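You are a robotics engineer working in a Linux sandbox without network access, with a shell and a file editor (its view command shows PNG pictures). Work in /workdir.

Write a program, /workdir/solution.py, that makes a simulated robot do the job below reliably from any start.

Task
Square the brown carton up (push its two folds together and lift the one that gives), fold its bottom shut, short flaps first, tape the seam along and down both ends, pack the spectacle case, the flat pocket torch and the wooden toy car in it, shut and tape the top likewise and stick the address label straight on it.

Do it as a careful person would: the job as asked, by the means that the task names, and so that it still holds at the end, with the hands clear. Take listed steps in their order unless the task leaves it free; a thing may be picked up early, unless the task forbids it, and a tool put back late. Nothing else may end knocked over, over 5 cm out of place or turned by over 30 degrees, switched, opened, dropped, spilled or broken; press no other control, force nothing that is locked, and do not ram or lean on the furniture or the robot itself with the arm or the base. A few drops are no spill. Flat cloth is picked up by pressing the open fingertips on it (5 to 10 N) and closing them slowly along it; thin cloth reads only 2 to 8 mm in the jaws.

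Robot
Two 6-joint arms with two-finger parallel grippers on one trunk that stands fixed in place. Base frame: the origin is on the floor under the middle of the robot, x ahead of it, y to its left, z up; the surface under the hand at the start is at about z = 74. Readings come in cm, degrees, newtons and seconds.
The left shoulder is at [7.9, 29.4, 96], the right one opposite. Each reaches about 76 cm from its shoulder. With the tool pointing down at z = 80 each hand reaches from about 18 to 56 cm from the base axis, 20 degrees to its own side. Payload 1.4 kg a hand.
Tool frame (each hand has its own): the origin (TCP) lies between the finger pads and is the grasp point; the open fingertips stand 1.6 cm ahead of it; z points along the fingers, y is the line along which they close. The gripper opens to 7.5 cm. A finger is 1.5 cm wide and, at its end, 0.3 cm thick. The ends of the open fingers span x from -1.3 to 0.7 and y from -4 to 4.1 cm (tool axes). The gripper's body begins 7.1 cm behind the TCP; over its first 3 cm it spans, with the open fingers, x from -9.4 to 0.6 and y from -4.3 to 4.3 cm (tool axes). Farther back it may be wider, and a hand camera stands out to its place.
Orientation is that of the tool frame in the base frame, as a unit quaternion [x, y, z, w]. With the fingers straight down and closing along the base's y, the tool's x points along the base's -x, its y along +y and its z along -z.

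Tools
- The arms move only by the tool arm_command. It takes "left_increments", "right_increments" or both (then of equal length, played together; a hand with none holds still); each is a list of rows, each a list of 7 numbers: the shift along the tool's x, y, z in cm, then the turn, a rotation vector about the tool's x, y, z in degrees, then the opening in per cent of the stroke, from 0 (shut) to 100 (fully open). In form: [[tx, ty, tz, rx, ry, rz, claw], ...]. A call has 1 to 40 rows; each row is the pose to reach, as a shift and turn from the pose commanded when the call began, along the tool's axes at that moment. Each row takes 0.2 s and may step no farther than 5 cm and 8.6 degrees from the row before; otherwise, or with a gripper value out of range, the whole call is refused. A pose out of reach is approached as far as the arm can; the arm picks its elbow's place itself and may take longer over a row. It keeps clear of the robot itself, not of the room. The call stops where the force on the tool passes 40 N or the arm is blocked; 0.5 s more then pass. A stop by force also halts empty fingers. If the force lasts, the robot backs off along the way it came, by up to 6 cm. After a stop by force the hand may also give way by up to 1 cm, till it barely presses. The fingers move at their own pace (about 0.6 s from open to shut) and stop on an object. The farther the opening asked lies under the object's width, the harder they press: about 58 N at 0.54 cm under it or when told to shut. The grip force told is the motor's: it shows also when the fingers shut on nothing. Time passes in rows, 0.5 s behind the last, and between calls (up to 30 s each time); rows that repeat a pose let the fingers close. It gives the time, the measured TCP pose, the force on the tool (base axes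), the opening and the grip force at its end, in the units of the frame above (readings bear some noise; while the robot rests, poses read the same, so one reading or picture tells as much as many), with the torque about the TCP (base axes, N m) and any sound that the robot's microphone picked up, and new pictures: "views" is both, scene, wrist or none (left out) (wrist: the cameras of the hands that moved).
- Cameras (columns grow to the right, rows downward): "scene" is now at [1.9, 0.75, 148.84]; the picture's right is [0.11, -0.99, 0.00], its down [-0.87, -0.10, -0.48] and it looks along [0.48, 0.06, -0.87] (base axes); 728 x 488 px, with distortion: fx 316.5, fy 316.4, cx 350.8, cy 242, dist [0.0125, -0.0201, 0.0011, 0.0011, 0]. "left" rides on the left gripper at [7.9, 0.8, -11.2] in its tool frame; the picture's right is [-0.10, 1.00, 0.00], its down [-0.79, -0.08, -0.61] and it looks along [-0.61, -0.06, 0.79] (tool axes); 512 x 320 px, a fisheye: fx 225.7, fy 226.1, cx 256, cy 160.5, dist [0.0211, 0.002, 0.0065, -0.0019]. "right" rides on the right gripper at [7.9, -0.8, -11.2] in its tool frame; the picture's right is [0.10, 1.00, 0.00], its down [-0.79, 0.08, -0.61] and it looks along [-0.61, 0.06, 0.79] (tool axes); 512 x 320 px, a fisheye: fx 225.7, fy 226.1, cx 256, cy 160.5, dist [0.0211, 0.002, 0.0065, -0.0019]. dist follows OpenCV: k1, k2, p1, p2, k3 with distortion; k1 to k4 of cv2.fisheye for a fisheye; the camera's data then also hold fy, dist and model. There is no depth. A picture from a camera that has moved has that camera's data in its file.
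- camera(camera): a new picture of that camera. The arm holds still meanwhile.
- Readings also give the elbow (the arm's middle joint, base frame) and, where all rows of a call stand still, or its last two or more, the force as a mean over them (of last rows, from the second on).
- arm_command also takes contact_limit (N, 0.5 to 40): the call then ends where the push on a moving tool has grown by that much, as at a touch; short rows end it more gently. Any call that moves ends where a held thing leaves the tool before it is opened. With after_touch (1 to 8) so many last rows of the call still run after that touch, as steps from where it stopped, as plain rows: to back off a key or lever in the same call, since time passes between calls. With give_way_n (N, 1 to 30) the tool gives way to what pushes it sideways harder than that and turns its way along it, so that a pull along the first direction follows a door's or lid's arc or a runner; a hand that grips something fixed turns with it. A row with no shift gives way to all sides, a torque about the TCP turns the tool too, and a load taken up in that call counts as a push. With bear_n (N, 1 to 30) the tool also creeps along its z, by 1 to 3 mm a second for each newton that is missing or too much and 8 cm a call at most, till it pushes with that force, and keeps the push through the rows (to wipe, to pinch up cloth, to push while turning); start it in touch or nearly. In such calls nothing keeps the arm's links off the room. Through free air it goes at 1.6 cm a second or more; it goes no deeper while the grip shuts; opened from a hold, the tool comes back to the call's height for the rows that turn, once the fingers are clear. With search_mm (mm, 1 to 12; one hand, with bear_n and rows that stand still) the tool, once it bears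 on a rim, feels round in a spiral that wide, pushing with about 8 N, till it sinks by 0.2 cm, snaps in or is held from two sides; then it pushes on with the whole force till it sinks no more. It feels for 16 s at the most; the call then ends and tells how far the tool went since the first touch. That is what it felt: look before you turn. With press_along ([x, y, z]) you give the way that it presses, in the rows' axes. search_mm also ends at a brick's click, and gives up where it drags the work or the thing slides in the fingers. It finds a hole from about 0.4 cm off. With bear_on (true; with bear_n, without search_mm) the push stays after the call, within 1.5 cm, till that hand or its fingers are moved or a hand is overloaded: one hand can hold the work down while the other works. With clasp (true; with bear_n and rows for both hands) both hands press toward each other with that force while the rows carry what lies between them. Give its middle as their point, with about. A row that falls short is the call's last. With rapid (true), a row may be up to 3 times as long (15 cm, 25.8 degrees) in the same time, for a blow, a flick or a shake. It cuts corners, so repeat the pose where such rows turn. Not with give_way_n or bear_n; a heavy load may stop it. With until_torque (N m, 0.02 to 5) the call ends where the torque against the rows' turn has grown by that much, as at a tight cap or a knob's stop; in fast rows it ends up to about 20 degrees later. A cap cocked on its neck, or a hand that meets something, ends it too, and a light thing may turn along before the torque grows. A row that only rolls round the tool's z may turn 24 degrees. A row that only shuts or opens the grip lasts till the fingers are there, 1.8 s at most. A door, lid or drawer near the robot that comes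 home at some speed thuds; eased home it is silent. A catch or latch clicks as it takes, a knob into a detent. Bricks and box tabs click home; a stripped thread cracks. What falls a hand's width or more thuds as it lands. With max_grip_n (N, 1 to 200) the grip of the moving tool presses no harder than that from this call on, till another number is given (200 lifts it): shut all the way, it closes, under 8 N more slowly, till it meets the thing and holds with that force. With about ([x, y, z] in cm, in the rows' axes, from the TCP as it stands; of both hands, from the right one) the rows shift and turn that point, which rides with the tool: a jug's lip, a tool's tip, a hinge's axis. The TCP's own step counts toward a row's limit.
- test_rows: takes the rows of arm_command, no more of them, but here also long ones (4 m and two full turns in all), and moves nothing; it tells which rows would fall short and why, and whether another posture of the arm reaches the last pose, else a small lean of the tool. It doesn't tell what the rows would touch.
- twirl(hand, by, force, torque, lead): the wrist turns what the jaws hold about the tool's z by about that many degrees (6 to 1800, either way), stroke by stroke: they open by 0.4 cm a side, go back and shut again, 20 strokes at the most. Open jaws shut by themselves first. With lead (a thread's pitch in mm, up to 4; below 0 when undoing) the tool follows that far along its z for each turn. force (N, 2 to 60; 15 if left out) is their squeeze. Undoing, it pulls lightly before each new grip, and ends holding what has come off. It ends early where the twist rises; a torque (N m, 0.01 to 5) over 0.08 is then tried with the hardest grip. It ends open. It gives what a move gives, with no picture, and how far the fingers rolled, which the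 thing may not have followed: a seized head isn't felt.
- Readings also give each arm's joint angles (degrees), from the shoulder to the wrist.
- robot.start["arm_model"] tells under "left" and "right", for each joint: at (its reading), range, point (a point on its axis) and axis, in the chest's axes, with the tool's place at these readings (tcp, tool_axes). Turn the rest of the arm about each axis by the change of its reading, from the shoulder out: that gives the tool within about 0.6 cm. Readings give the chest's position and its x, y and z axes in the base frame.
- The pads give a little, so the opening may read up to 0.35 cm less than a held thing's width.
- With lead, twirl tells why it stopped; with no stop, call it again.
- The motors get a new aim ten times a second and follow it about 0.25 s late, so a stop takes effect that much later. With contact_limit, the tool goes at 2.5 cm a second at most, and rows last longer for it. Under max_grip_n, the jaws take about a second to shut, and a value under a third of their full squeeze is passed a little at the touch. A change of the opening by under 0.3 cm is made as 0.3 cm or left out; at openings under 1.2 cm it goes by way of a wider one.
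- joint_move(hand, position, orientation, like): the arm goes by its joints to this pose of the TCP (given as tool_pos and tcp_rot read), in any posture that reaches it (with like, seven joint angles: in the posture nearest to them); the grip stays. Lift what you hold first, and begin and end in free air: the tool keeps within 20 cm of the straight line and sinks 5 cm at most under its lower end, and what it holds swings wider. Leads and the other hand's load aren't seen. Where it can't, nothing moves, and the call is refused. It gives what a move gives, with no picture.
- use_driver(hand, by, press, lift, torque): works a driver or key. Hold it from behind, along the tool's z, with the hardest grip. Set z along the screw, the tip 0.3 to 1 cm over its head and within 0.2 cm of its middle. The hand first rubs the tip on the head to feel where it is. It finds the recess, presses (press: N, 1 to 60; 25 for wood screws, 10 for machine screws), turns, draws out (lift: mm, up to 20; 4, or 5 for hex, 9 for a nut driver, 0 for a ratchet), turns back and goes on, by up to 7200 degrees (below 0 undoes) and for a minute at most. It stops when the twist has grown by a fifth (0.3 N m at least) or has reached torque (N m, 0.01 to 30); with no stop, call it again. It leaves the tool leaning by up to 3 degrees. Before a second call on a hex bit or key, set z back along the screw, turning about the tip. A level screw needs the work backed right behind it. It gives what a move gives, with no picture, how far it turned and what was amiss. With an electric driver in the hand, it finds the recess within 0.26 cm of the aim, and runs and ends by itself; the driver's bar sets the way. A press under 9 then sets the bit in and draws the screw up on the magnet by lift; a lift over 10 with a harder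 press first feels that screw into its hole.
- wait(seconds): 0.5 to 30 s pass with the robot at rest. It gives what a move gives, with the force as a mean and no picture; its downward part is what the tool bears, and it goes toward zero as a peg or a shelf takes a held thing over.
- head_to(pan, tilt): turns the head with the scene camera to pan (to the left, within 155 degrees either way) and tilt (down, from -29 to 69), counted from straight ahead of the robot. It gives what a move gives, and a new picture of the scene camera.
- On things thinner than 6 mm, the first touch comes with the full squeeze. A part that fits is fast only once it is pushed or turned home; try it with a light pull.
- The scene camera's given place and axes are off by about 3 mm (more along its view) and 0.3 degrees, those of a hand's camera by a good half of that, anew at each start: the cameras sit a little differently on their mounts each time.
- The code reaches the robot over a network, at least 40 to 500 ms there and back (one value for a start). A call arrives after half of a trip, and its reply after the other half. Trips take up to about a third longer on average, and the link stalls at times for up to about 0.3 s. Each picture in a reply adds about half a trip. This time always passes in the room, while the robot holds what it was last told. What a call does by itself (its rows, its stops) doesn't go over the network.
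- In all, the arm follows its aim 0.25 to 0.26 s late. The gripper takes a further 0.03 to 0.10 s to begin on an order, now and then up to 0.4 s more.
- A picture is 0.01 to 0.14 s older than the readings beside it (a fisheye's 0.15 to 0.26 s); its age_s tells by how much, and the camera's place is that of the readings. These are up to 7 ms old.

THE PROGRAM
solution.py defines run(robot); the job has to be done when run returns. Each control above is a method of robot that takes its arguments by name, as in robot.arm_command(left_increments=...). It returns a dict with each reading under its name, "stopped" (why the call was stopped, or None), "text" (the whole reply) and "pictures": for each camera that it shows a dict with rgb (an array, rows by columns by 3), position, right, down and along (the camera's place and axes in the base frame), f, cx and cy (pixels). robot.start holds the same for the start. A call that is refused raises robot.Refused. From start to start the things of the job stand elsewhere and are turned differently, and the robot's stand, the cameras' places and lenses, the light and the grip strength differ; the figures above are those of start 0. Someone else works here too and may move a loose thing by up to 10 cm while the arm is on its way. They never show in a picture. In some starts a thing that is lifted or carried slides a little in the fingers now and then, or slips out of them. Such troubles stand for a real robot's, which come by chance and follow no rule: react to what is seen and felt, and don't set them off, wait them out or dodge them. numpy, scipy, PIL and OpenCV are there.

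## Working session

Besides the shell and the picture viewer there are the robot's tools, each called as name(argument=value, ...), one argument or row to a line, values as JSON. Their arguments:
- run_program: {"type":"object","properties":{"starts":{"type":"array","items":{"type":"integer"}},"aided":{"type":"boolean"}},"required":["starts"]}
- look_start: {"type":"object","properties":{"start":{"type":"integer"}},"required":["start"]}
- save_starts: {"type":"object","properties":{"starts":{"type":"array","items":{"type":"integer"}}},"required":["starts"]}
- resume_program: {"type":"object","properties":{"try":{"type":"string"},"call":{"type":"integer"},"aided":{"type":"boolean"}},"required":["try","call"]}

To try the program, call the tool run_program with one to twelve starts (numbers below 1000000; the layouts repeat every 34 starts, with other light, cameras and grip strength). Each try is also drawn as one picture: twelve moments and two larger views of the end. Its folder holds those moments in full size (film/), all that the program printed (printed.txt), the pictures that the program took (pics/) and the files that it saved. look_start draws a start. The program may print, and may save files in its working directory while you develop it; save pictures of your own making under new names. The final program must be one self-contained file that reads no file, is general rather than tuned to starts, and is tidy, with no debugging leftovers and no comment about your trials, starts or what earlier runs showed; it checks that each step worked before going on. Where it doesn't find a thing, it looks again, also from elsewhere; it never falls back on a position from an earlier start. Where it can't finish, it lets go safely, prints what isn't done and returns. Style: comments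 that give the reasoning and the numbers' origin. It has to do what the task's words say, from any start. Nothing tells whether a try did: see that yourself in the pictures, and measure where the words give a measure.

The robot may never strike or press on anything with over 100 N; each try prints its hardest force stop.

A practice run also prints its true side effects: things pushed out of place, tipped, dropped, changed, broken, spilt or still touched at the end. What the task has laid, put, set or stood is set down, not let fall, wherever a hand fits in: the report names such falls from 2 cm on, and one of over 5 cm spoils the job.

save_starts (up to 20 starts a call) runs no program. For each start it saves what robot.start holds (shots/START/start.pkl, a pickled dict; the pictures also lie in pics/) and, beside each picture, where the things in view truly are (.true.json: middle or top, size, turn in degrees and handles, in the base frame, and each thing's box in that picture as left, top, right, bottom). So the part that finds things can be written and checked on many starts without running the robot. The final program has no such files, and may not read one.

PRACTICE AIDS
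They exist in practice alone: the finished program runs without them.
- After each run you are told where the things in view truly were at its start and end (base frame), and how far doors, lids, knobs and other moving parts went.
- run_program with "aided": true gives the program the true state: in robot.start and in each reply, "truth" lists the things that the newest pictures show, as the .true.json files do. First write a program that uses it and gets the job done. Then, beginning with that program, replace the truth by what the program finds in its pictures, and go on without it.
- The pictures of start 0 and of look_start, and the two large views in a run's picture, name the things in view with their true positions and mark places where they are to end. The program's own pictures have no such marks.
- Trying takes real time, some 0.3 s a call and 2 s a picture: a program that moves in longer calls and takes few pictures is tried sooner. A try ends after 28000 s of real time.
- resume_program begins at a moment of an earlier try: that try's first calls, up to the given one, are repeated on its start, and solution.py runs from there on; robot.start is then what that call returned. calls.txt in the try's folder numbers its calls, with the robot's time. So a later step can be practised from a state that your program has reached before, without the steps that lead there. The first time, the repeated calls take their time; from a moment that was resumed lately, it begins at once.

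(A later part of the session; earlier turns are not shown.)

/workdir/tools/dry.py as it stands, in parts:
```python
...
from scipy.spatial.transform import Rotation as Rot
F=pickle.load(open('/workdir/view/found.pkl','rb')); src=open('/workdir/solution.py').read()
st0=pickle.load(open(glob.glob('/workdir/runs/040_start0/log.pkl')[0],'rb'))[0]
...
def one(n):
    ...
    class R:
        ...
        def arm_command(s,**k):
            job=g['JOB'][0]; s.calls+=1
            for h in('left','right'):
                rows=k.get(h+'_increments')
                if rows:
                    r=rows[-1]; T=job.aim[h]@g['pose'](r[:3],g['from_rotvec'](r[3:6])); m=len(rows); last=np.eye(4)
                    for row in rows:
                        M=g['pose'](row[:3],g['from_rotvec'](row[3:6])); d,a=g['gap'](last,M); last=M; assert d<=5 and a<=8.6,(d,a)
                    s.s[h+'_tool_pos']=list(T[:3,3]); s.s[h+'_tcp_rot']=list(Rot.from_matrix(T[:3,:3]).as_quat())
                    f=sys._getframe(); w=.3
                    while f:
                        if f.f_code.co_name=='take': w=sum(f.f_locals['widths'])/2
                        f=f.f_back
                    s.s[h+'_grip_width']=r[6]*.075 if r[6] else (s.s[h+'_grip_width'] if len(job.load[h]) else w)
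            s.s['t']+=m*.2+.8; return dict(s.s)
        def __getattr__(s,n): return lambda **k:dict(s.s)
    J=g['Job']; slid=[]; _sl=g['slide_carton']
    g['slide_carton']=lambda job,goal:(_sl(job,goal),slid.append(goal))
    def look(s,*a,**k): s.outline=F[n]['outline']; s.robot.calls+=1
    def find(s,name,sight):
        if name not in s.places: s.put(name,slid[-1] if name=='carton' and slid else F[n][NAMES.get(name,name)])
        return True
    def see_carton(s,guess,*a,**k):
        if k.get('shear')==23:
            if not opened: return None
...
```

```bash
cd /workdir; sed -i "s/if f.f_code.co_name=='take': w=sum(f.f_locals\['widths'\])\/2/if f.f_code.co_name=='take': w=sum(f.f_locals['widths'])\/2\n                        if f.f_code.co_name=='lay_label': w=.03/" tools/dry.py; ./py tools/dry.py -v 12 0 2>&1 | cut -c1-150 | grep -v '^   ==' | awk 'NR<32 || /^0:/{p=1} p' | (head -32; echo ...; tail -22)
```

```text
12: t850 calls 405 cpu 28 bench 38 -26 -63 moves 5 open 37 -21 -73 -> 38 -10 -119
   plan 1.7 move the flat pocket torch () left [55. 24.]
   plan -1.1 reach the carton's folds ((20, 20, 0, 0), (20, 0, 0, 0)) l own@0=-0.1 r own@5=0.4
   plan -1.5 stand the carton up (25, 6, -75, 7) l own@0=0.0
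   plan 0.6 take the near flap (8, 30, 1) r work1/ball4@6=1.1
   plan 1.9 lay the tape gun ready (34, -66, 10) r q5=106@0=2.2
   plan 1.5 move the tape gun (0, 20, -21, 1, 0, 0) r q3=44@2=8.6
   plan 1.9 bend a short flap (55, -3, 20, 1) r q3=74@0=2.7
   plan 2.6 press a short flap (-8, 18) r q3=69@0=3.7
   plan 1.9 bend a short flap (55, 0, -20, -1) r work4/ball27@5=2.2
   plan 2.0 press a short flap (8, 10) r q3=75@0=2.4
   plan 1.7 take the near flap (8, 15, 1) r q3=77@0=2.1
   plan 0.9 take a long flap (9.0, 90) l own@4=0.9
   plan -0.1 hold the short flaps (0, 10, 3) r mate@3=0.1
   plan 1.4 press a long flap (4, 65, -60, 0) r mate@2=2.7
   plan 1.0 take a long flap (9.0, 90) l own@4=1.0
   plan 1.4 press a long flap (4, 65, -60, 0) r mate@2=2.9
   clasp -0.4 lacking 9.0 nearer 0.0 give 0.12
   clasp -0.4 lacking 9.0 nearer 0.7 give 0.12
   clasp -0.4 lacking 9.0 nearer 1.4 give 0.12
   clasp -0.4 lacking 9.0 nearer 2.1 give 0.12
   clasp -0.4 lacking 9.0 nearer 2.8 give 0.12
   plan 2.9 press the long flaps (35,) l work4/ball5@1=5.5
   plan 1.1 hold the carton for the tape (7, 42, -90, -45) l mate@1=1.4
   wall 196 4.5 0 False
   wall 199 6 0 False
   wall 202 6 -0.8 False
   wall 205 6 0.8 False
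   wall 208 7 0 False
   end 237 0 []
   end 240 -0.9 []
   end 243 0.9 []
...
```

```bash
cd /workdir; cp solution.py /tmp/sol_bg.py; sed "s#/workdir/solution.py#/tmp/sol_bg.py#; s#    J=g\['Job'\];#    if os.environ.get('B'): g['choose_bench']=lambda job:g['lying'](*eval(os.environ['B']))\n    J=g['Job'];#" tools/dry.py > tools/dry_bg.py; (for B in 38,-26,-68 38,-24,-72 38,-28,-68 38,-22,-76 38,-30,-62 39,-26,-66; do echo "B $B"; B=$B LIM=0.3 ./py tools/dry_bg.py 12; done > /tmp/b12.txt 2>&1; LIM=0 ./py tools/dry_bg.py > /tmp/dryall.txt 2>&1) > /dev/null 2>&1 &
```

```text
(no output)
```

run_program(
  starts=[0,2,3,6,7,8,11,13,14,20],
  aided=true,
)

```text
start 0: the program ran to its end; ended at 724 s after 357 calls; force stops 2, the hardest at 46 N; side effects: lost label is still touched; picture: runs/079_start0/film.png
truly, at the start (base frame, cm): brown carton middle [37.0, -12.0, 74.2], turned -90.0 degrees; spectacle case middle [32.8, 26.2, 75.7], turned -44.0 degrees; brown carton inside top [32.5, -12.0, 82.3], turned -90.0 degrees; flat pocket torch middle [51.1, 25.9, 75.5], turned 157.0 degrees; wooden toy car middle [27.4, 6.9, 75.9], turned -165.0 degrees; address label middle [56.5, 13.0, 81.5], turned -90.0 degrees; brown carton left bottom flap middle [28.3, -9.0, 74.8], turned to 0.0 degrees (shut 90.0, open 0.0); brown carton front bottom flap middle [27.9, -12.0, 74.2], turned to 0.0 degrees (shut 90.0, open 0.0); brown carton left wall middle [37.0, -9.0, 74.8], turned to 2.0 degrees (shut 90.0, open 0.0); brown carton back bottom flap middle [27.9, -28.0, 75.1], turned to 0.0 degrees (shut 90.0, open 0.0); label feeder middle [59.1, 13.0, 77.7], turned -90.0 degrees; brown carton left top flap middle [45.7, -9.0, 74.8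], turned to 0.0 degrees (shut 90.0, open 0.0); brown carton back wall middle [37.0, -28.0, 75.1], turned to 178.0 degrees (shut 90.0, open 0.0); brown carton front top flap middle [46.1, -12.0, 74.2], turned to 0.0 degrees (shut 90.0, open 0.0); brown carton back top flap middle [46.1, -28.0, 75.1], turned to 0.0 degrees (shut 90.0, open 0.0)
truly, at the end (base frame, cm): brown carton middle [53.0, -18.5, 79.2], turned -57.0 degrees; spectacle case middle [45.3, 5.9, 75.7], turned -60.0 degrees; flat pocket torch middle [51.1, 25.9, 75.5], turned 157.0 degrees; wooden toy car middle [28.4, 15.6, 75.9], turned -155.0 degrees; address label middle [56.6, 13.0, 82.8], turned -90.0 degrees; label feeder middle [59.1, 13.0, 77.7], turned -90.0 degrees; brown carton left wall middle [40.0, -13.5, 79.4], turned to 90.1 degrees (shut 90.0, open 0.0); brown carton left top flap middle [40.2, -13.4, 88.1], turned to -0.6 degrees (shut 90.0, open 0.0); brown carton left bottom flap middle [42.2, -17.0, 74.7], turned to 89.8 degrees (shut 90.0, open 0.0); brown carton front top flap middle [53.5, -18.2, 88.3], turned to -5.9 degrees (shut 90.0, open 0.0); brown carton front bottom flap middle [49.5, -20.8, 74.3], turned to 90.1 degrees (shut 90.0, open 0.0); brown carton back bottom flap middle [42.5, -25.2, 74.3], turned to 88.8 degrees (shut 90.0, open 0.0); brown carton back wall middle [39.2, -27.4, 79.6], turned to 89.9 degrees (shut 90.0, open 0.0); brown carton right wall middle [52.2, -32.3, 79.4], turned to 90.1 degrees (shut 90.0, open 0.0); brown carton right top flap middle [52.3, -32.2, 88.1], turned to 1.0 degrees (shut 90.0, open 0.0); carton leaflet middle [74.9, -26.0, 87.3], turned -90.0 degrees
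truly, parts that move: brown carton left bottom flap turns from 90 (shut) to 0 (open) degrees: 0 at the start, -1.2 to 99.3 on the way, 89.8 at the end; brown carton front bottom flap turns from 90 (shut) to 0 (open) degrees: 0 at the start, -37.9 to 90.3 on the way, 90.1 at the end; brown carton left wall turns from 90 (shut) to 0 (open) degrees: 2 at the start, 2 to 131.8 on the way, 90.1 at the end; brown carton back bottom flap turns from 90 (shut) to 0 (open) degrees: 0 at the start, -13 to 90.3 on the way, 88.8 at the end; brown carton left top flap turns from 90 (shut) to 0 (open) degrees: 0 at the start, -0.6 to 0 on the way, -0.6 at the end; brown carton back wall turns from 90 (shut) to 0 (open) degrees: 178 at the start, 48.2 to 178 on the way, 89.9 at the end; brown carton front top flap turns from 90 (shut) to 0 (open) degrees: 0 at the start, -23.2 to 4.6 on the way, -5.9 at the end; brown carton back top flap turns from 90 (shut) to 0 (open) degrees: 0 at the start, -3.4 to 2.3 on the way, 1.1 at the end

start 2: the program ran to its end; ended at 1089 s after 549 calls; force stops 0; side effects: none; picture: runs/079_start2/film.png
truly, at the start (base frame, cm): spectacle case middle [51.0, 19.5, 75.7], turned 174.0 degrees; brown carton inside top [49.5, -17.8, 82.3], turned -90.0 degrees; flat pocket torch middle [39.0, 1.5, 75.5], turned 166.0 degrees; wooden toy car middle [28.2, 8.7, 75.9], turned -93.0 degrees; address label middle [52.3, 5.1, 81.5], turned -94.0 degrees; brown carton front bottom flap middle [44.9, -17.8, 74.2], turned to 0.0 degrees (shut 90.0, open 0.0); brown carton left bottom flap middle [45.3, -14.7, 74.8], turned to 0.0 degrees (shut 90.0, open 0.0); brown carton back bottom flap middle [44.8, -33.7, 75.1],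 turned to 0.0 degrees (shut 90.0, open 0.0); brown carton left wall middle [54.0, -14.8, 74.8], turned to 2.0 degrees (shut 90.0, open 0.0); brown carton back wall middle [53.9, -33.8, 75.1], turned to 178.0 degrees (shut 90.0, open 0.0); brown carton left top flap middle [62.8, -14.8, 74.8], turned to 0.0 degrees (shut 90.0, open 0.0); brown carton front top flap middle [63.1, -17.8, 74.2], turned to 0.0 degrees (shut 90.0, open 0.0); label feeder middle [54.9, 5.0, 77.7], turned -94.0 degrees; brown carton back top flap middle [63.1, -33.8, 75.1], turned to 0.0 degrees (shut 90.0, open 0.0); blue tape gun middle [41.7, -52.6, 76.9], turned 12.0 degrees
truly, at the end (base frame, cm): brown carton middle [36.6, -25.3, 87.1], turned -46.0 degrees; spectacle case middle [51.0, 19.5, 75.7], turned 174.0 degrees; brown carton inside top [42.5, -19.6, 91.6], turned -46.0 degrees; flat pocket torch middle [39.2, 10.5, 75.5], turned 146.0 degrees; wooden toy car middle [28.2, 8.7, 75.9], turned -93.0 degrees; address label middle [52.3, 5.1, 81.5], turned -94.0 degrees; blue tape gun middle [34.1, -74.1, 76.9], turned -1.0 degrees; brown carton front bottom flap middle [39.5, -22.4, 92.2], turned to 90.2 degrees (shut 90.0, open 0.0)
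truly, parts that move: brown carton front bottom flap turns from 90 (shut) to 0 (open) degrees: 0 at the start, -37.1 to 90.3 on the way, 90.2 at the end; brown carton left bottom flap turns from 90 (shut) to 0 (open) degrees: 0 at the start, -10.2 to 139.8 on the way, 90 at the end; brown carton back bottom flap turns from 90 (shut) to 0 (open) degrees: 0 at the start, -4.1 to 90.3 on the way, 90.3 at the end; brown carton left wall turns from 90 (shut) to 0 (open) degrees: 2 at the start, 2 to 128.9 on the way, 88.1 at the end; brown carton back wall turns from 90 (shut) to 0 (open) degrees: 178 at the start, 51.1 to 178 on the way, 91.9 at the end; brown carton left top flap turns from 90 (shut) to 0 (open) degrees: 0 at the start, -0.1 to 0 on the way, -0.1 at the end; brown carton front top flap turns from 90 (shut) to 0 (open) degrees: 0 at the start, -0.3 to 6.1 on the way, 1.1 at the end; brown carton back top flap turns from 90 (shut) to 0 (open) degrees: 0 at the start, -4.2 to 10.3 on the way, -0.2 at the end

start 3: the program ran to its end; ended at 1220 s after 585 calls; force stops 0; side effects: lost label is still touched; lost carton left is still touched; picture: runs/079_start3/film.png
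truly, at the start (base frame, cm): brown carton middle [47.0, -17.0, 74.2], turned -90.0 degrees; spectacle case middle [41.6, 19.4, 75.7], turned -20.0 degrees; brown carton inside top [42.5, -17.0, 82.3], turned -90.0 degrees; flat pocket torch middle [54.1, 8.8, 75.5], turned -91.0 degrees; wooden toy car middle [31.1, 7.2, 75.9], turned 86.0 degrees; address label middle [66.5, 8.0, 81.5], turned -90.0 degrees; brown carton front bottom flap middle [37.9, -17.0, 74.2], turned to 0.0 degrees (shut 90.0, open 0.0); brown carton left bottom flap middle [38.3, -14.0, 74.8], turned to 0.0 degrees (shut 90.0, open 0.0); brown carton back bottom flap middle [37.9, -33.0, 75.1], turned to 0.0 degrees (shut 90.0, open 0.0); brown carton left wall middle [47.0, -14.0, 74.8], turned to 2.0 degrees (shut 90.0, open 0.0); brown carton back wall middle [47.0, -33.0, 75.1], turned to 178.0 degrees (shut 90.0, open 0.0); brown carton left top flap middle [55.7, -14.0, 74.8], turned to 0.0 degrees (shut 90.0, open 0.0); brown carton front top flap middle [56.1, -17.0, 74.2], turned to 0.0 degrees (shut 90.0, open 0.0); brown carton back top flap middle [56.1, -33.0, 75.1], turned to 0.0 degrees (shut 90.0, open 0.0)
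truly, at the end (base frame, cm): brown carton middle [49.7, -13.9, 79.2], turned -48.0 degrees; flat pocket torch middle [41.1, -23.2, 79.6], turned 132.0 degrees; wooden toy car middle [48.2, -17.8, 76.4], turned -61.0 degrees; address label middle [45.9, -17.6, 84.5], turned -138.0 degrees; brown carton front top flap middle [46.7, -16.6, 84.3], turned to 90.2 degrees (shut 90.0, open 0.0); brown carton right top flap middle [48.4, -24.7, 83.9], turned to 89.9 degrees (shut 90.0, open 0.0); brown carton left wall middle [36.2, -11.0, 79.2], turned to 89.4 degrees (shut 90.0, open 0.0); brown carton left top flap middle [38.9, -14.1, 83.9], turned to 89.9 degrees (shut 90.0, open 0.0); brown carton back top flap middle [40.6, -22.2, 84.3], turned to 90.2 degrees (shut 90.0, open 0.0); brown carton right wall middle [51.1, -27.7, 79.2], turned to 89.4 degrees (shut 90.0, open 0.0); brown carton back wall middle [37.6, -24.9, 79.2], turned to 90.6 degrees (shut 90.0, open 0.0); label feeder middle [69.1, 8.0, 77.7], turned -90.0 degrees; carton leaflet middle [84.9, -31.0, 87.3], turned -90.0 degrees; blue tape gun middle [48.9, -64.3, 76.9], turned 11.0 degrees
truly, parts that move: brown carton front bottom flap turns from 90 (shut) to 0 (open) degrees: 0 at the start, -38 to 90.3 on the way, 89.9 at the end; brown carton left bottom flap turns from 90 (shut) to 0 (open) degrees: 0 at the start, 0 to 90.3 on the way, 89.7 at the end; brown carton back bottom flap turns from 90 (shut) to 0 (open) degrees: 0 at the start, -13.4 to 90.3 on the way, 89.9 at the end; brown carton left wall turns from 90 (shut) to 0 (open) degrees: 2 at the start, 2 to 130.6 on the way, 89.4 at the end; brown carton back wall turns from 90 (shut) to 0 (open) degrees: 178 at the start, 49.4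 to 178 on the way, 90.6 at the end; brown carton left top flap turns from 90 (shut) to 0 (open) degrees: 0 at the start, -1 to 92 on the way, 89.9 at the end; brown carton front top flap turns from 90 (shut) to 0 (open) degrees: 0 at the start, -9.8 to 90.3 on the way, 90.2 at the end; brown carton back top flap turns from 90 (shut) to 0 (open) degrees: 0 at the start, -37.5 to 90.3 on the way, 90.2 at the end

start 6: the program ran to its end; ended at 1284 s after 539 calls; force stops 1, the hardest at 41 N; side effects: lost carton is still touched; lost carton front top is still touched; picture: runs/079_start6/film.png
truly, at the start (base frame, cm): brown carton middle [36.3, -18.0, 74.2], turned -95.0 degrees; spectacle case middle [40.3, 21.2, 75.7], turned 163.0 degrees; brown carton inside top [31.8, -17.6, 82.3], turned -95.0 degrees; flat pocket torch middle [40.4, 8.8, 75.5], turned -33.0 degrees; wooden toy car middle [28.7, 5.3, 75.9], turned 79.0 degrees; address label middle [58.6, -5.7, 81.5], turned -94.0 degrees; brown carton left bottom flap middle [27.8, -14.3, 74.8], turned to 0.0 degrees (shut 90.0, open 0.0); brown carton front bottom flap middle [27.2, -17.3, 74.2], turned to 0.0 degrees (shut 90.0, open 0.0); brown carton left wall middle [36.5, -15.0, 74.8], turned to 2.0 degrees (shut 90.0, open 0.0); brown carton back bottom flap middle [25.8, -33.2, 75.1], turned to 0.0 degrees (shut 90.0, open 0.0); brown carton left top flap middle [45.2, -15.8, 74.8], turned to 0.0 degrees (shut 90.0, open 0.0); brown carton back wall middle [34.9, -34.0, 75.1], turned to 178.0 degrees (shut 90.0, open 0.0); brown carton front top flap middle [45.4, -18.8, 74.2], turned to 0.0 degrees (shut 90.0, open 0.0); brown carton back top flap middle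 [44.0, -34.7, 75.1], turned to 0.0 degrees (shut 90.0, open 0.0); label feeder middle [61.2, -5.9, 77.7], turned -94.0 degrees
truly, at the end (base frame, cm): brown carton middle [46.5, -18.4, 79.2], turned -44.0 degrees; spectacle case middle [41.7, -28.3, 76.4], turned -44.0 degrees; flat pocket torch middle [39.7, -28.2, 79.6], turned 137.0 degrees; wooden toy car middle [46.1, -22.7, 76.4], turned -46.0 degrees; address label middle [58.6, -5.7, 81.5], turned -94.0 degrees; label feeder middle [61.2, -5.9, 77.7], turned -94.0 degrees; brown carton front top flap middle [43.6, -21.3, 84.3], turned to 89.9 degrees (shut 90.0, open 0.0); brown carton left top flap middle [35.6, -19.3, 83.9], turned to 89.9 degrees (shut 90.0, open 0.0); brown carton front bottom flap middle [43.6, -21.3, 74.2], turned to 90.0 degrees (shut 90.0, open 0.0); brown carton left wall middle [32.7, -16.4, 79.2], turned to 90.3 degrees (shut 90.0, open 0.0); brown carton left bottom flap middle [35.6, -19.3, 74.5], turned to 89.7 degrees (shut 90.0, open 0.0); brown carton right top flap middle [45.8, -29.2, 83.9], turned to 89.9 degrees (shut 90.0, open 0.0); brown carton back top flap middle [37.8, -27.1, 84.3], turned to 90.2 degrees (shut 90.0, open 0.0); brown carton back bottom flap middle [37.8, -27.1, 74.2], turned to 90.0 degrees (shut 90.0, open 0.0); brown carton back wall middle [35.0, -30.1, 79.2], turned to 89.7 degrees (shut 90.0, open 0.0)
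truly, parts that move: brown carton left bottom flap turns from 90 (shut) to 0 (open) degrees: 0 at the start, -4.9 to 90 on the way, 89.7 at the end; brown carton front bottom flap turns from 90 (shut) to 0 (open) degrees: 0 at the start, -38.4 to 90.3 on the way, 90 at the end; brown carton left wall turns from 90 (shut) to 0 (open) degrees: 2 at the start, 2 to 132.8 on the way, 90.3 at the end; brown carton back bottom flap turns from 90 (shut) to 0 (open) degrees: 0 at the start, -12.7 to 90.3 on the way, 90 at the end; brown carton left top flap turns from 90 (shut) to 0 (open) degrees: 0 at the start, -0.9 to 90 on the way, 89.9 at the end; brown carton back wall turns from 90 (shut) to 0 (open) degrees: 178 at the start, 47.2 to 178 on the way, 89.7 at the end; brown carton front top flap turns from 90 (shut) to 0 (open) degrees: 0 at the start, -19.6 to 90 on the way, 89.9 at the end; brown carton back top flap turns from 90 (shut) to 0 (open) degrees: 0 at the start, -38 to 90.3 on the way, 90.2 at the end

start 7: the program ran to its end; ended at 1673 s after 727 calls; force stops 0; side effects: lost carton is still touched; picture: runs/079_start7/film.png
truly, at the start (base frame, cm): brown carton middle [46.8, -14.3, 74.2], turned -60.0 degrees; spectacle case middle [51.3, 24.5, 75.7], turned -100.0 degrees; brown carton inside top [43.0, -16.5, 82.3], turned -60.0 degrees; flat pocket torch middle [49.4, 6.7, 75.5], turned 129.0 degrees; wooden toy car middle [40.0, 25.6, 75.9], turned 18.0 degrees; address label middle [68.4, 10.2, 81.5], turned -63.0 degrees; brown carton left bottom flap middle [37.8, -16.1, 74.8], turned to 0.0 degrees (shut 90.0, open 0.0); brown carton front bottom flap middle [38.9, -18.9, 74.2], turned to 0.0 degrees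 (shut 90.0, open 0.0); brown carton left wall middle [45.3, -11.7, 74.8], turned to 2.0 degrees (shut 90.0, open 0.0); brown carton back bottom flap middle [46.9, -32.7, 75.1], turned to 0.0 degrees (shut 90.0, open 0.0); brown carton left top flap middle [52.9, -7.3, 74.8], turned to 0.0 degrees (shut 90.0, open 0.0); brown carton front top flap middle [54.7, -9.7, 74.2], turned to 0.0 degrees (shut 90.0, open 0.0); brown carton back wall middle [54.8, -28.1, 75.1], turned to 178.0 degrees (shut 90.0, open 0.0); brown carton back top flap middle [62.7, -23.6, 75.1], turned to 0.0 degrees (shut 90.0, open 0.0)
truly, at the end (base frame, cm): brown carton middle [50.6, -12.3, 79.2], turned -44.0 degrees; wooden toy car middle [48.6, -16.4, 76.4], turned -43.0 degrees; address label middle [68.4, 10.2, 81.5], turned -63.0 degrees; label feeder middle [70.7, 11.4, 77.7], turned -63.0 degrees; brown carton front bottom flap middle [47.8, -15.2, 74.2], turned to 90.0 degrees (shut 90.0, open 0.0); brown carton left wall middle [37.0, -10.4, 79.2], turned to 88.7 degrees (shut 90.0, open 0.0); brown carton right wall middle [53.0, -26.1, 79.2], turned to 88.7 degrees (shut 90.0, open 0.0); brown carton back bottom flap middle [42.3, -21.3, 74.2], turned to 90.0 degrees (shut 90.0, open 0.0); brown carton back wall middle [39.4, -24.2, 79.2], turned to 91.3 degrees (shut 90.0, open 0.0); carton leaflet middle [85.9, -24.4, 87.3], turned -100.0 degrees
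truly, parts that move: brown carton left bottom flap turns from 90 (shut) to 0 (open) degrees: 0 at the start, -1.3 to 105.6 on the way, 89.7 at the end; brown carton front bottom flap turns from 90 (shut) to 0 (open) degrees: 0 at the start, -38 to 90.3 on the way, 90 at the end; brown carton left wall turns from 90 (shut) to 0 (open) degrees: 2 at the start, 2 to 129.9 on the way, 88.7 at the end; brown carton back bottom flap turns from 90 (shut) to 0 (open) degrees: 0 at the start, -13.5 to 90.3 on the way, 90 at the end; brown carton left top flap turns from 90 (shut) to 0 (open) degrees: 0 at the start, -0.9 to 90 on the way, 89.9 at the end; brown carton front top flap turns from 90 (shut) to 0 (open) degrees: 0 at the start, -26.6 to 90.3 on the way, 90.1 at the end; brown carton back wall turns from 90 (shut) to 0 (open) degrees: 178 at the start, 50.1 to 178 on the way, 91.3 at the end; brown carton back top flap turns from 90 (shut) to 0 (open) degrees: 0 at the start, -37.3 to 90.3 on the way, 90.1 at the end

start 8: the program ran to its end; ended at 342 s after 139 calls; force stops 0; side effects: lost carton back bottom is still touched; picture: runs/079_start8/film.png
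truly, at the start (base frame, cm): brown carton middle [52.0, -17.0, 74.2], turned -90.0 degrees; spectacle case middle [45.7, 24.6, 75.7], turned 23.0 degrees; brown carton inside top [47.5, -17.0, 82.3], turned -90.0 degrees; flat pocket torch middle [55.4, -1.6, 75.5], turned -163.0 degrees; wooden toy car middle [50.3, 13.2, 75.9], turned -11.0 degrees; address label middle [71.5, 8.0, 81.5], turned -90.0 degrees; brown carton left bottom flap middle [43.3, -14.0, 74.8], turned to 0.0 degrees (shut 90.0, open 0.0); brown carton front bottom flap middle [42.9, -17.0, 74.2], turned to 0.0 degrees (shut 90.0, open 0.0); brown carton back bottom flap middle [42.9, -33.0, 75.1], turned to 0.0 degrees (shut 90.0, open 0.0); brown carton left wall middle [52.0, -14.0, 74.8], turned to 2.0 degrees (shut 90.0, open 0.0); brown carton back wall middle [52.0, -33.0, 75.1], turned to 178.0 degrees (shut 90.0, open 0.0); brown carton left top flap middle [60.7, -14.0, 74.8], turned to 0.0 degrees (shut 90.0, open 0.0); brown carton front top flap middle [61.1, -17.0, 74.2], turned to 0.0 degrees (shut 90.0, open 0.0); brown carton back top flap middle [61.1, -33.0, 75.1], turned to 0.0 degrees (shut 90.0, open 0.0)
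truly, at the end (base frame, cm): brown carton middle [40.4, -26.6, 87.1], turned -56.0 degrees; spectacle case middle [45.7, 24.6, 75.7], turned 23.0 degrees; brown carton inside top [47.2, -22.0, 91.6], turned -56.0 degrees; flat pocket torch middle [39.9, 3.5, 75.5], turned -151.0 degrees; wooden toy car middle [50.3, 13.2, 75.9], turned -11.0 degrees; address label middle [71.5, 8.0, 81.5], turned -90.0 degrees; brown carton back bottom flap middle [54.5, -18.0, 96.3], turned to -1.2 degrees (shut 90.0, open 0.0); brown carton left bottom flap middle [42.7, -15.6, 94.6], turned to 47.5 degrees (shut 90.0, open 0.0); brown carton front bottom flap middle [39.4, -27.3, 96.1], turned to -17.0 degrees (shut 90.0, open 0.0); brown carton back wall middle [54.4, -18.1, 87.1], turned to 92.8 degrees (shut 90.0, open 0.0); brown carton left wall middle [41.1, -13.1, 87.1], turned to 87.2 degrees (shut 90.0, open 0.0); brown carton right bottom flap middle [51.6, -28.3, 93.0], turned to 73.4 degrees (shut 90.0, open 0.0); brown carton right wall middle [53.7, -31.6, 87.1], turned to 87.2 degrees (shut 90.0, open 0.0); brown carton back top flap middle [54.3, -18.1, 78.0], turned to 0.8 degrees (shut 90.0, open 0.0); brown carton left top flap middle [41.1, -13.0, 78.4], turned to -0.7 degrees (shut 90.0, open 0.0); brown carton front top flap middle [40.4, -26.6, 78.0], turned to -0.5 degrees (shut 90.0, open 0.0)
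truly, parts that move: brown carton left bottom flap turns from 90 (shut) to 0 (open) degrees: 0 at the start, 0 to 83.8 on the way, 47.5 at the end; brown carton front bottom flap turns from 90 (shut) to 0 (open) degrees: 0 at the start, -37.8 to 2.2 on the way, -17 at the end; brown carton back bottom flap turns from 90 (shut) to 0 (open) degrees: 0 at the start, -9.5 to 1 on the way, -1.2 at the end; brown carton left wall turns from 90 (shut) to 0 (open) degrees: 2 at the start, 2 to 135 on the way, 87.2 at the end; brown carton back wall turns from 90 (shut) to 0 (open) degrees: 178 at the start, 45 to 178 on the way, 92.8 at the end; brown carton left top flap turns from 90 (shut) to 0 (open) degrees: 0 at the start, -0.7 to 0 on the way, -0.7 at the end; brown carton front top flap turns from 90 (shut) to 0 (open) degrees: 0 at the start, -4.3 to 2.4 on the way, -0.5 at the end; brown carton back top flap turns from 90 (shut) to 0 (open) degrees: 0 at the start, -0.2 to 6.1 on the way, 0.8 at the end

start 11: the program ran to its end; ended at 476 s after 220 calls; force stops 0; side effects: none; picture: runs/079_start11/film.png
truly, at the start (base frame, cm): brown carton middle [52.8, -18.8, 74.2], turned -109.0 degrees; spectacle case middle [57.5, 23.6, 75.7], turned -140.0 degrees; brown carton inside top [48.6, -17.3, 82.3], turned -109.0 degrees; flat pocket torch middle [56.9, 3.1, 75.5], turned -132.0 degrees; wooden toy car middle [42.5, 4.0, 75.9], turned -7.0 degrees; address label middle [71.8, 14.6, 81.5], turned -69.0 degrees; brown carton back bottom flap middle [39.0, -30.9, 75.1], turned to 0.0 degrees (shut 90.0, open 0.0); brown carton right bottom flap middle [38.4, -33.9, 74.5], turned to -0.0 degrees (shut 90.0, open 0.0); brown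 carton front bottom flap middle [44.1, -15.8, 74.2], turned to 0.0 degrees (shut 90.0, open 0.0); brown carton left bottom flap middle [45.5, -13.1, 74.8], turned to 0.0 degrees (shut 90.0, open 0.0); brown carton back wall middle [47.6, -33.9, 75.1], turned to 178.0 degrees (shut 90.0, open 0.0); brown carton left wall middle [53.8, -15.9, 74.8], turned to 2.0 degrees (shut 90.0, open 0.0); brown carton back top flap middle [56.2, -36.9, 75.1], turned to 0.0 degrees (shut 90.0, open 0.0); brown carton front top flap middle [61.4, -21.7, 74.2], turned to 0.0 degrees (shut 90.0, open 0.0); brown carton left top flap middle [62.0, -18.8, 74.8], turned to 0.0 degrees (shut 90.0, open 0.0)
truly, at the end (base frame, cm): brown carton middle [38.3, -24.7, 87.1], turned -46.0 degrees; spectacle case middle [57.5, 23.6, 75.7], turned -140.0 degrees; flat pocket torch middle [41.3, 20.1, 75.5], turned -151.0 degrees; wooden toy car middle [40.2, 9.4, 75.9], turned 29.0 degrees; address label middle [71.8, 14.6, 81.5], turned -69.0 degrees; brown carton left wall middle [36.7, -11.0, 87.1], turned to 88.7 degrees (shut 90.0, open 0.0); blue tape gun middle [51.7, -55.0, 76.9], turned 27.0 degrees; brown carton left bottom flap middle [39.4, -14.0, 91.9], turned to 88.2 degrees (shut 90.0, open 0.0); brown carton left top flap middle [36.7, -11.0, 78.4], turned to -0.0 degrees (shut 90.0, open 0.0); brown carton right top flap middle [52.1, -27.3, 78.4], turned to -0.0 degrees (shut 90.0, open 0.0); brown carton back wall middle [50.4, -13.6, 87.1], turned to 91.3 degrees (shut 90.0, open 0.0); brown carton back bottom flap middle [48.2, -15.7, 94.9], turned to 49.3 degrees (shut 90.0, open 0.0); brown carton front bottom flap middle [40.7, -22.4, 94.7], turned to 52.4 degrees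 (shut 90.0, open 0.0); brown carton right wall middle [52.1, -27.2, 87.1], turned to 88.7 degrees (shut 90.0, open 0.0); brown carton back top flap middle [50.4, -13.6, 78.0], turned to 0.6 degrees (shut 90.0, open 0.0); brown carton front top flap middle [38.4, -24.6, 78.0], turned to 0.8 degrees (shut 90.0, open 0.0)
truly, parts that move: brown carton back bottom flap turns from 90 (shut) to 0 (open) degrees: 0 at the start, -3.6 to 90.3 on the way, 49.3 at the end; brown carton right bottom flap turns from 90 (shut) to 0 (open) degrees: -0 at the start, -3.3 to 121.7 on the way, 88.1 at the end; brown carton front bottom flap turns from 90 (shut) to 0 (open) degrees: 0 at the start, -38 to 90.3 on the way, 52.4 at the end; brown carton left bottom flap turns from 90 (shut) to 0 (open) degrees: 0 at the start, -0.3 to 107 on the way, 88.2 at the end; brown carton back wall turns from 90 (shut) to 0 (open) degrees: 178 at the start, 49.6 to 178 on the way, 91.3 at the end; brown carton left wall turns from 90 (shut) to 0 (open) degrees: 2 at the start, 2 to 130.4 on the way, 88.7 at the end; brown carton back top flap turns from 90 (shut) to 0 (open) degrees: 0 at the start, -0.1 to 5.1 on the way, 0.6 at the end; brown carton front top flap turns from 90 (shut) to 0 (open) degrees: 0 at the start, -7.1 to 3.3 on the way, 0.8 at the end

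start 13: the program ran to its end; ended at 827 s after 381 calls; force stops 0; side effects: none; picture: runs/079_start13/film.png
truly, at the start (base frame, cm): brown carton middle [51.9, -23.3, 74.2], turned -87.0 degrees; spectacle case middle [39.9, 17.3, 75.7], turned -148.0 degrees; brown carton inside top [47.5, -23.6, 82.3], turned -87.0 degrees; flat pocket torch middle [54.3, -2.6, 75.5], turned 120.0 degrees; wooden toy car middle [38.7, 2.8, 75.9], turned 25.0 degrees; address label middle [66.5, 3.0, 81.5], turned -90.0 degrees; brown carton left bottom flap middle [43.0, -20.8, 74.8], turned to 0.0 degrees (shut 90.0, open 0.0); brown carton front bottom flap middle [42.8, -23.9, 74.2], turned to 0.0 degrees (shut 90.0, open 0.0); brown carton back bottom flap middle [43.7, -39.8, 75.1], turned to 0.0 degrees (shut 90.0, open 0.0); brown carton left wall middle [51.7, -20.3, 74.8], turned to 2.0 degrees (shut 90.0, open 0.0); brown carton back wall middle [52.8, -39.3, 75.1], turned to 178.0 degrees (shut 90.0, open 0.0); brown carton left top flap middle [60.5, -19.8, 74.8], turned to 0.0 degrees (shut 90.0, open 0.0); brown carton front top flap middle [61.0, -22.8, 74.2], turned to 0.0 degrees (shut 90.0, open 0.0); brown carton back top flap middle [62.0, -38.8, 75.1], turned to 0.0 degrees (shut 90.0, open 0.0); label feeder middle [69.1, 3.0, 77.7], turned -90.0 degrees
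truly, at the end (base frame, cm): brown carton middle [52.7, -19.0, 79.2], turned -61.0 degrees; spectacle case middle [44.1, -25.6, 76.4], turned 118.0 degrees; flat pocket torch middle [43.9, -25.5, 79.6], turned 118.0 degrees; wooden toy car middle [49.2, -22.6, 76.4], turned -64.0 degrees; address label middle [66.5, 3.0, 81.5], turned -90.0 degrees; brown carton right top flap middle [51.1, -32.8, 88.0], turned to -1.3 degrees (shut 90.0, open 0.0); brown carton back top flap middle [38.4, -27.0, 88.4], turned to -0.5 degrees (shut 90.0, open 0.0); brown carton right wall middle [51.0, -32.7, 79.2], turned to 89.9 degrees (shut 90.0, open 0.0); brown carton front top flap middle [52.8, -18.9, 88.4], turned to -1.4 degrees (shut 90.0, open 0.0); brown carton back wall middle [38.4, -26.9, 79.2], turned to 90.1 degrees (shut 90.0, open 0.0); brown carton right bottom flap middle [49.0, -29.2, 74.6], turned to 89.8 degrees (shut 90.0, open 0.0); brown carton left top flap middle [40.1, -13.1, 88.0], turned to -0.7 degrees (shut 90.0, open 0.0); brown carton front bottom flap middle [49.2, -21.0, 74.2], turned to 90.1 degrees (shut 90.0, open 0.0); brown carton left wall middle [40.1, -13.2, 79.2], turned to 89.9 degrees (shut 90.0, open 0.0); brown carton left bottom flap middle [42.1, -16.7, 74.6], turned to 89.8 degrees (shut 90.0, open 0.0); carton leaflet middle [84.9, -36.0, 87.3], turned -90.0 degrees
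truly, parts that move: brown carton left bottom flap turns from 90 (shut) to 0 (open) degrees: 0 at the start, 0 to 95.8 on the way, 89.8 at the end; brown carton front bottom flap turns from 90 (shut) to 0 (open) degrees: 0 at the start, -39.5 to 90.3 on the way, 90.1 at the end; brown carton back bottom flap turns from 90 (shut) to 0 (open) degrees: 0 at the start, -14 to 90.3 on the way, 90.1 at the end; brown carton left wall turns from 90 (shut) to 0 (open) degrees: 2 at the start, 2 to 131.5 on the way, 89.9 at the end; brown carton back wall turns from 90 (shut) to 0 (open) degrees: 178 at the start, 48.5 to 178 on the way, 90.1 at the end; brown carton left top flap turns from 90 (shut) to 0 (open) degrees: 0 at the start, -0.8 to 0 on the way, -0.7 at the end; brown carton front top flap turns from 90 (shut) to 0 (open) degrees: 0 at the start, -7.1 to 3.4 on the way, -1.4 at the end; brown carton back top flap turns from 90 (shut) to 0 (open) degrees: 0 at the start, -2.5 to 0.8 on the way, -0.5 at the end

start 14: the program ran to its end; ended at 1395 s after 681 calls; force stops 0; side effects: lost label is still touched; lost carton back top is still touched; picture: runs/079_start14/film.png
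truly, at the start (base frame, cm): brown carton middle [50.5, -13.2, 74.2], turned -97.0 degrees; spectacle case middle [51.3, 35.7, 75.7], turned 123.0 degrees; brown carton inside top [46.1, -12.7, 82.3], turned -97.0 degrees; flat pocket torch middle [54.3, 10.9, 75.5], turned 149.0 degrees; wooden toy car middle [41.7, 20.2, 75.9], turned -150.0 degrees; address label middle [67.1, 25.5, 81.5], turned -74.0 degrees; brown carton left bottom flap middle [42.2, -9.2, 74.8], turned to 0.0 degrees (shut 90.0, open 0.0); brown carton front bottom flap middle [41.5, -12.1, 74.2], turned to 0.0 degrees (shut 90.0, open 0.0); brown carton back bottom flap middle [39.6, -28.0, 75.1], turned to 0.0 degrees (shut 90.0, open 0.0); brown carton left wall middle [50.9, -10.2, 74.8], turned to 2.0 degrees (shut 90.0, open 0.0); brown carton right bottom flap middle [39.6, -31.1, 74.5], turned to -0.0 degrees (shut 90.0, open 0.0); brown carton back wall middle [48.6, -29.1, 75.1], turned to 178.0 degrees (shut 90.0, open 0.0); brown carton left top flap middle [59.6, -11.3, 74.8], turned to 0.0 degrees (shut 90.0, open 0.0); brown carton front top flap middle [59.6, -14.3, 74.2], turned to 0.0 degrees (shut 90.0, open 0.0); brown carton back top flap middle [57.7, -30.2, 75.1], turned to 0.0 degrees (shut 90.0, open 0.0)
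truly, at the end (base frame, cm): brown carton middle [52.1, -15.2, 79.4], turned -50.0 degrees; wooden toy car middle [50.7, -20.1, 76.6], turned 133.0 degrees; address label middle [48.3, -18.9, 84.8], turned -137.0 degrees; brown carton front top flap middle [48.9, -17.8, 84.4], turned to 90.2 degrees (shut 90.0, open 0.0); brown carton right top flap middle [50.4, -25.9, 84.0], turned to 89.9 degrees (shut 90.0, open 0.0); brown carton left top flap middle [41.2, -15.1, 84.0], turned to 89.9 degrees (shut 90.0, open 0.0); brown carton left wall middle [38.6, -12.0, 79.3], turned to 89.7 degrees (shut 90.0, open 0.0); brown carton back top flap middle [42.7, -23.2, 84.3], turned to 90.2 degrees (shut 90.0, open 0.0); brown carton right wall middle [53.1, -29.0, 79.3], turned to 89.7 degrees (shut 90.0, open 0.0); brown carton back wall middle [39.6, -25.8, 79.2], turned to 90.3 degrees (shut 90.0, open 0.0); carton leaflet middle [85.8, -15.0, 87.3], turned -76.0 degrees; blue tape gun middle [48.3, -63.3, 76.9], turned 19.0 degrees
truly, parts that move: brown carton left bottom flap turns from 90 (shut) to 0 (open) degrees: 0 at the start, 0 to 90 on the way, 89.7 at the end; brown carton front bottom flap turns from 90 (shut) to 0 (open) degrees: 0 at the start, -38.4 to 90.3 on the way, 88.3 at the end; brown carton back bottom flap turns from 90 (shut) to 0 (open) degrees: 0 at the start, -25 to 90.3 on the way, 89.6 at the end; brown carton left wall turns from 90 (shut) to 0 (open) degrees: 2 at the start, 2 to 104.2 on the way, 89.7 at the end; brown carton right bottom flap turns from 90 (shut) to 0 (open) degrees: -0 at the start, -21.1 to 116.9 on the way, 89.7 at the end; brown carton back wall turns from 90 (shut) to 0 (open) degrees: 178 at the start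, 75.8 to 178 on the way, 90.3 at the end; brown carton left top flap turns from 90 (shut) to 0 (open) degrees: 0 at the start, -1.6 to 93.1 on the way, 89.9 at the end; brown carton front top flap turns from 90 (shut) to 0 (open) degrees: 0 at the start, -14.4 to 90.3 on the way, 90.2 at the end

start 20: the program ran to its end; ended at 1579 s after 752 calls; force stops 0; side effects: none; picture: runs/079_start20/film.png
truly, at the start (base frame, cm): brown carton middle [47.2, -10.7, 74.2], turned -68.0 degrees; spectacle case middle [44.3, 32.7, 75.7], turned 171.0 degrees; brown carton inside top [43.0, -12.4, 82.3], turned -68.0 degrees; flat pocket torch middle [54.4, 11.1, 75.5], turned 144.0 degrees; wooden toy car middle [40.5, 12.3, 75.9], turned 93.0 degrees; address label middle [67.2, 21.6, 81.5], turned -82.0 degrees; brown carton left bottom flap middle [37.9, -11.2, 74.8], turned to 0.0 degrees (shut 90.0, open 0.0); brown carton front bottom flap middle [38.7, -14.2, 74.2], turned to 0.0 degrees (shut 90.0, open 0.0); brown carton left wall middle [46.0, -7.9, 74.8], turned to 2.0 degrees (shut 90.0, open 0.0); brown carton back bottom flap middle [44.8, -28.9, 75.1], turned to 0.0 degrees (shut 90.0, open 0.0); brown carton left top flap middle [54.1, -4.6, 74.8], turned to 0.0 degrees (shut 90.0, open 0.0); brown carton front top flap middle [55.6, -7.2, 74.2], turned to 0.0 degrees (shut 90.0, open 0.0); brown carton back wall middle [53.3, -25.5, 75.1], turned to 178.0 degrees (shut 90.0, open 0.0); brown carton back top flap middle [61.7, -22.0, 75.1], turned to 0.0 degrees (shut 90.0, open 0.0)
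truly, at the end (base frame, cm): brown carton middle [50.5, -13.6, 80.1], turned -47.0 degrees; wooden toy car middle [48.7, -18.4, 76.9], turned 138.0 degrees; address label middle [64.3, 18.9, 79.7], turned -79.0 degrees; brown carton front top flap middle [47.4, -16.6, 84.9], turned to 90.2 degrees (shut 90.0, open 0.0); brown carton left top flap middle [39.5, -14.2, 84.3], turned to 89.9 degrees (shut 90.0, open 0.0); brown carton back top flap middle [41.4, -22.2, 84.5], turned to 90.2 degrees (shut 90.0, open 0.0); brown carton right top flap middle [49.3, -24.6, 84.3], turned to 89.9 degrees (shut 90.0, open 0.0); brown carton back wall middle [38.6, -24.9, 79.2], turned to 90.0 degrees (shut 90.0, open 0.0); brown carton right wall middle [52.2, -27.4, 79.6], turned to 90.0 degrees (shut 90.0, open 0.0); brown carton back bottom flap middle [41.7, -21.9, 74.2], turned to 87.1 degrees (shut 90.0, open 0.0); carton leaflet middle [81.8, -17.3, 87.3], turned -100.0 degrees
truly, parts that move: brown carton left bottom flap turns from 90 (shut) to 0 (open) degrees: 0 at the start, -0.1 to 96.1 on the way, 89.5 at the end; brown carton front bottom flap turns from 90 (shut) to 0 (open) degrees: 0 at the start, -36.1 to 90.3 on the way, 87.2 at the end; brown carton left wall turns from 90 (shut) to 0 (open) degrees: 2 at the start, 2 to 127.5 on the way, 90 at the end; brown carton back bottom flap turns from 90 (shut) to 0 (open) degrees: 0 at the start, -18.4 to 90.3 on the way, 87.1 at the end; brown carton left top flap turns from 90 (shut) to 0 (open) degrees: 0 at the start, -1.7 to 101.3 on the way, 89.9 at the end; brown carton front top flap turns from 90 (shut) to 0 (open) degrees: 0 at the start, -28.9 to 90.3 on the way, 90.2 at the end; brown carton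 back wall turns from 90 (shut) to 0 (open) degrees: 178 at the start, 52.5 to 178 on the way, 90 at the end; brown carton back top flap turns from 90 (shut) to 0 (open) degrees: 0 at the start, -33.3 to 90.3 on the way, 90.2 at the end
```

```bash
cd /workdir; for s in 0 2 3 6 7 8 11 13 14 20; do echo "--- $s"; grep -v '^ *$' runs/079_start$s/printed.txt | tail -4 | cut -c1-230; done; cat /tmp/b12.txt | cut -c1-150; cat /tmp/dryall.txt | cut -c1-170
```

```text
--- 0
  !! margin 355 right -4.1 [ 39.  85. -76.  86.  -0. 101.] take
#355 t719 r [46.2  8.3 78.6] e [2.4 1.6 2.3] 9 F [-3. -9. 16.] w 7.44 stopped in row 1 (right hand): the force on the tool passed its limit at 40 N (the reading right hand out of reach, approached as far as the arm can: row 1 (row
#356 t721 r [46.5  9.4 79.4] e [ 37.1  63.3 -24.5] 31 F [-8. -7. -1.] w 7.47 stopped in row 3 (right hand): the force on the tool passed its limit at 46 N (the reading stopped in row 3 (right hand): the force on the tool passed it
FAILED Stopped('a move was stopped: stopped in row 3 (right hand): the force on the tool passed its limit at 46 N (the readings are from after the stop); the commanded pose is now the measured one') ['pack:2501', 'search:1088', 'p
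--- 2
   heard 536 snap
== draw_tape #537 t1058 cpu92
   seen [ 42.9 -19.9  87. ] -45 90 moved [ 0.  -0.1] err [ 0.5 -0.4 -0. ] 1 true shear [] tilt 90
FAILED Failed('the tape does not cover the seam') ['tape_seam:2316']
--- 3
   seen [ 42.9 -18.7  79.4] -51 90 moved [0.  0.1] err [-0.   0.3  0.2] 0 true shear [89.4] tilt 90
   label 0.4 -0.6 -0.6 0.64 0.0 true yaw 0 tilt 10 z[84.4, 86.6]
== lay_label #570 t1194 cpu49
FAILED Stopped('there is nothing to press on') ['stick_label:2618', 'press:583']
--- 6
   seen [ 44.2 -19.   79.4] -49 90 moved [ 0.1 -0.3] err [ 0.6 -0.1  0.2] 1 true shear [] tilt 90
== tape_seam #535 t1263 cpu69
#538 t1281 l [50.  -4.  85.5] e [-0.1  0.8  4. ] 19 F [-1.  2.  8.] w 4.01 stopped in row 7 (left hand): the force on the tool passed its limit at 41 N (the readings stopped in row 7 (left hand): the force on the tool passed its l
FAILED Stopped('a move was stopped: stopped in row 7 (left hand): the force on the tool passed its limit at 41 N (the readings are from after the stop); the commanded pose is now the measured one') ['stick_label:2596', 'lay_label:
--- 7
   seen [ 44.9 -17.8  79.4] -44 90 moved [0.5 0.2] err [-0.3  0.2  0.2] 1 true shear [] tilt 90
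== tape_seam #724 t1654 cpu55
#726 t1669 l [61.2  7.8 86.4] e [1.7 1.4 4.9] 1 F [ 4. -4. -2.] w 3.99 stopped in row 33 (left hand): the arm was blocked (forearm on something outside); the com the left forearm leant on something, up to 12 N | stopped in row 33 
FAILED Stopped('a move was stopped: stopped in row 33 (left hand): the arm was blocked (forearm on something outside); the commanded pose is now the measured one') ['stick_label:2596', 'lay_label:2556', 'travel:663']
--- 8
== spread_near_flap #136 t336 cpu13
   seen [ 47.3 -21.2  87. ] -57 90 moved [0.8 0.8] err [-0.   0.6 -0. ] 0 true shear [90.5] tilt 90
  plan -2.6 hold the short flaps (8, 20, 3) r work10/ball36@3=-2.0
FAILED Failed('found no way to hold the short flaps') ['shut_end:2124', 'hold_short_flaps:2014']
--- 11
#218 t472 r [ 57.7 -45.4  80.5] e [ 3.1 -0.4 -0.6] 9 F [-2. -0. -4.] w 7.49  right hand out of reach, approached as far as the arm can: row 1 (row 1: joint 4 at its end (1 is at the shoulder); short by 0.8 cm and 3.0 
  !! margin 219 right -1.1 [ -6.  80. -70.  86. -19. -75.] take
#219 t473 r [ 56.2 -45.3  81.3] e [ 1.6 -0.3  0.2] 5 F [ 1. -0. -2.] w 7.49  right hand out of reach, approached as far as the arm can: row 1 (row 1: joint 4 at its end (1 is at the shoulder); short by 1.7 cm and 6.0 
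FAILED Failed('the right arm does not get through') ['tape_seam:2311', 'tape_once:2290', 'take_gun:1327', 'take:1197', 'travel:668']
--- 13
== pack_good flat pocket torch #373 t810 cpu31
== slide_to #373 t810 cpu31
   carton not seen
FAILED Failed('lost sight of the carton') ['shut_end:2115', 'bend_short_flap:1925', 'grasp_flap:1684', 'arrive:1679', 'still_there:1661', 'see_again:1655']
--- 14
   seen [ 46.6 -20.3  79.4] -50 90 moved [0.1 0.1] err [ 1.4  0.3 -0.3] 2 true shear [89.7] tilt 91
   label 0.8 -0.5 0.8 0.67 0.0 true yaw 6 tilt 14 z[84.7, 87.4]
== lay_label #661 t1362 cpu61
FAILED Stopped('there is nothing to press on') ['stick_label:2618', 'press:583']
--- 20
   label -6.1 2.1 -0.1 0.0 0.0 true yaw -32 tilt 83 z[74.0, 85.3]
   seen [ 45.1 -19.   79.4] -48 90 moved [-0.  0.] err [ 0.6  0.1 -0.7] -1 true shear [90.0] tilt 93
   label -6.1 2.2 -0.3 0.0 0.0 true yaw -32 tilt 83 z[74.0, 85.3]
FAILED Missed('the label does not show on the carton') ['stick_label:2596', 'lay_label:2583']
B 38,-26,-68
reach the carton's folds l own@0 r own@5 => 12:-1.1 
stand the carton up l own@0 => 12:-1.5 
hold the short flaps r work10/ball38@3 => 12:-0.1 
clasp the carton l own@0 r work0/ball44@1 => 12:0.1 
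take a long flap l own@5 => 12:-1.2 
hold the short flaps r work7/ball38@3 => 12:-0.1 
take a long flap l work3/ball8@3 => 12:-0.1 
B 38,-24,-72
reach the carton's folds l own@0 r own@5 => 12:-1.1 
stand the carton up l own@0 => 12:-1.5 
take the near flap r q3@0 => 12:-0.1 
press a short flap r q3@0 => 12:0.0 
hold the short flaps r mate@3 => 12:-0.6 12:-2.4 
clasp the carton l own@0 r work0/ball44@1 => 12:0.1 
take a long flap l q3@4 => 12:-0.7 
FAILED Failed('found no way to hold the short flaps') shut_end:2124', 'hold_short_flaps:2014'] => 12 
B 38,-28,-68
reach the carton's folds l own@0 r own@5 => 12:-1.1 
stand the carton up l own@0 => 12:-1.5 
hold the short flaps r mate@3 => 12:-0.1 12:-0.1 
clasp the carton l own@0 r work0/ball44@1 => 12:0.1 
take a long flap l own@5 => 12:-0.5 
take a long flap l work3/ball8@3 => 12:-0.1 
B 38,-22,-76
reach the carton's folds l own@0 r own@5 => 12:-1.1 
stand the carton up l own@0 => 12:-1.5 
take the near flap r q3@0 => 12:0.2 
margin right off_flap => 12:-3.6 
press a short flap r q3@0 => 12:-3.3 
FAILED Failed('found no way to press a short flap') shut_end:2117', 'iron_short_flap:1946'] => 12 
B 38,-30,-62
reach the carton's folds l own@0 r own@5 => 12:-1.1 
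stand the carton up l own@0 => 12:-1.5 
hold the short flaps r mate@1 => 12:0.2 
clasp the carton l own@0 r work0/ball44@1 => 12:0.1 
take a long flap l own@5 => 12:-8.5 
FAILED Failed('found no way to take a long flap') shut_end:2121', 'pinch_long_flap:1972'] => 12 
B 39,-26,-66
reach the carton's folds l own@0 r own@5 => 12:-1.1 
stand the carton up l own@0 => 12:-1.5 
hold the short flaps r work10/ball38@3 => 12:-0.1 
clasp the carton l own@0 r work0/ball44@1 => 12:0.1 
take a long flap l own@5 => 12:-0.9 
hold the short flaps r work7/ball38@3 => 12:-0.1 
take a long flap l work3/ball8@3 => 12:-0.1 
move the flat pocket torch None -  => 5:-99.0 
FAILED Failed('found no way to move the flat pocket torch') 1310', 'take_good:1265', 'take:1195', 'plan:1305'] => 5 
reach the carton's folds l wooden toy car@1 r q3@6 => 6:-0.9 
stand the carton up l work11/ball23@2 => 6:-0.3 
stand the carton up l work6/ball23@10 => 9:-1.0 22:-1.0 
take a long flap l own@5 => 9:-2.4 12:-8.8 25:-0.2 
take a long flap l work3/ball8@3 => 9:-0.1 22:-0.1 25:-0.1 33:-0.1 
reach the carton's folds l own@0 r own@5 => 12:-1.1 
stand the carton up l own@0 => 12:-1.5 
hold the short flaps r mate@3 => 12:-0.1 
FAILED Failed('found no way to take a long flap') shut_end:2121', 'pinch_long_flap:1972'] => 12 
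reach the carton's folds l label@7 r own@5 => 22:-1.1 
slide the carton l label@5 r reach@0 => 25:-1.5 
reach the carton's folds l own@1 r own@5 => 31:-0.5 
move the flat pocket torch  => 32:-1.7 
stand the carton up l work6/ball23@8 => 33:-1.0 
```

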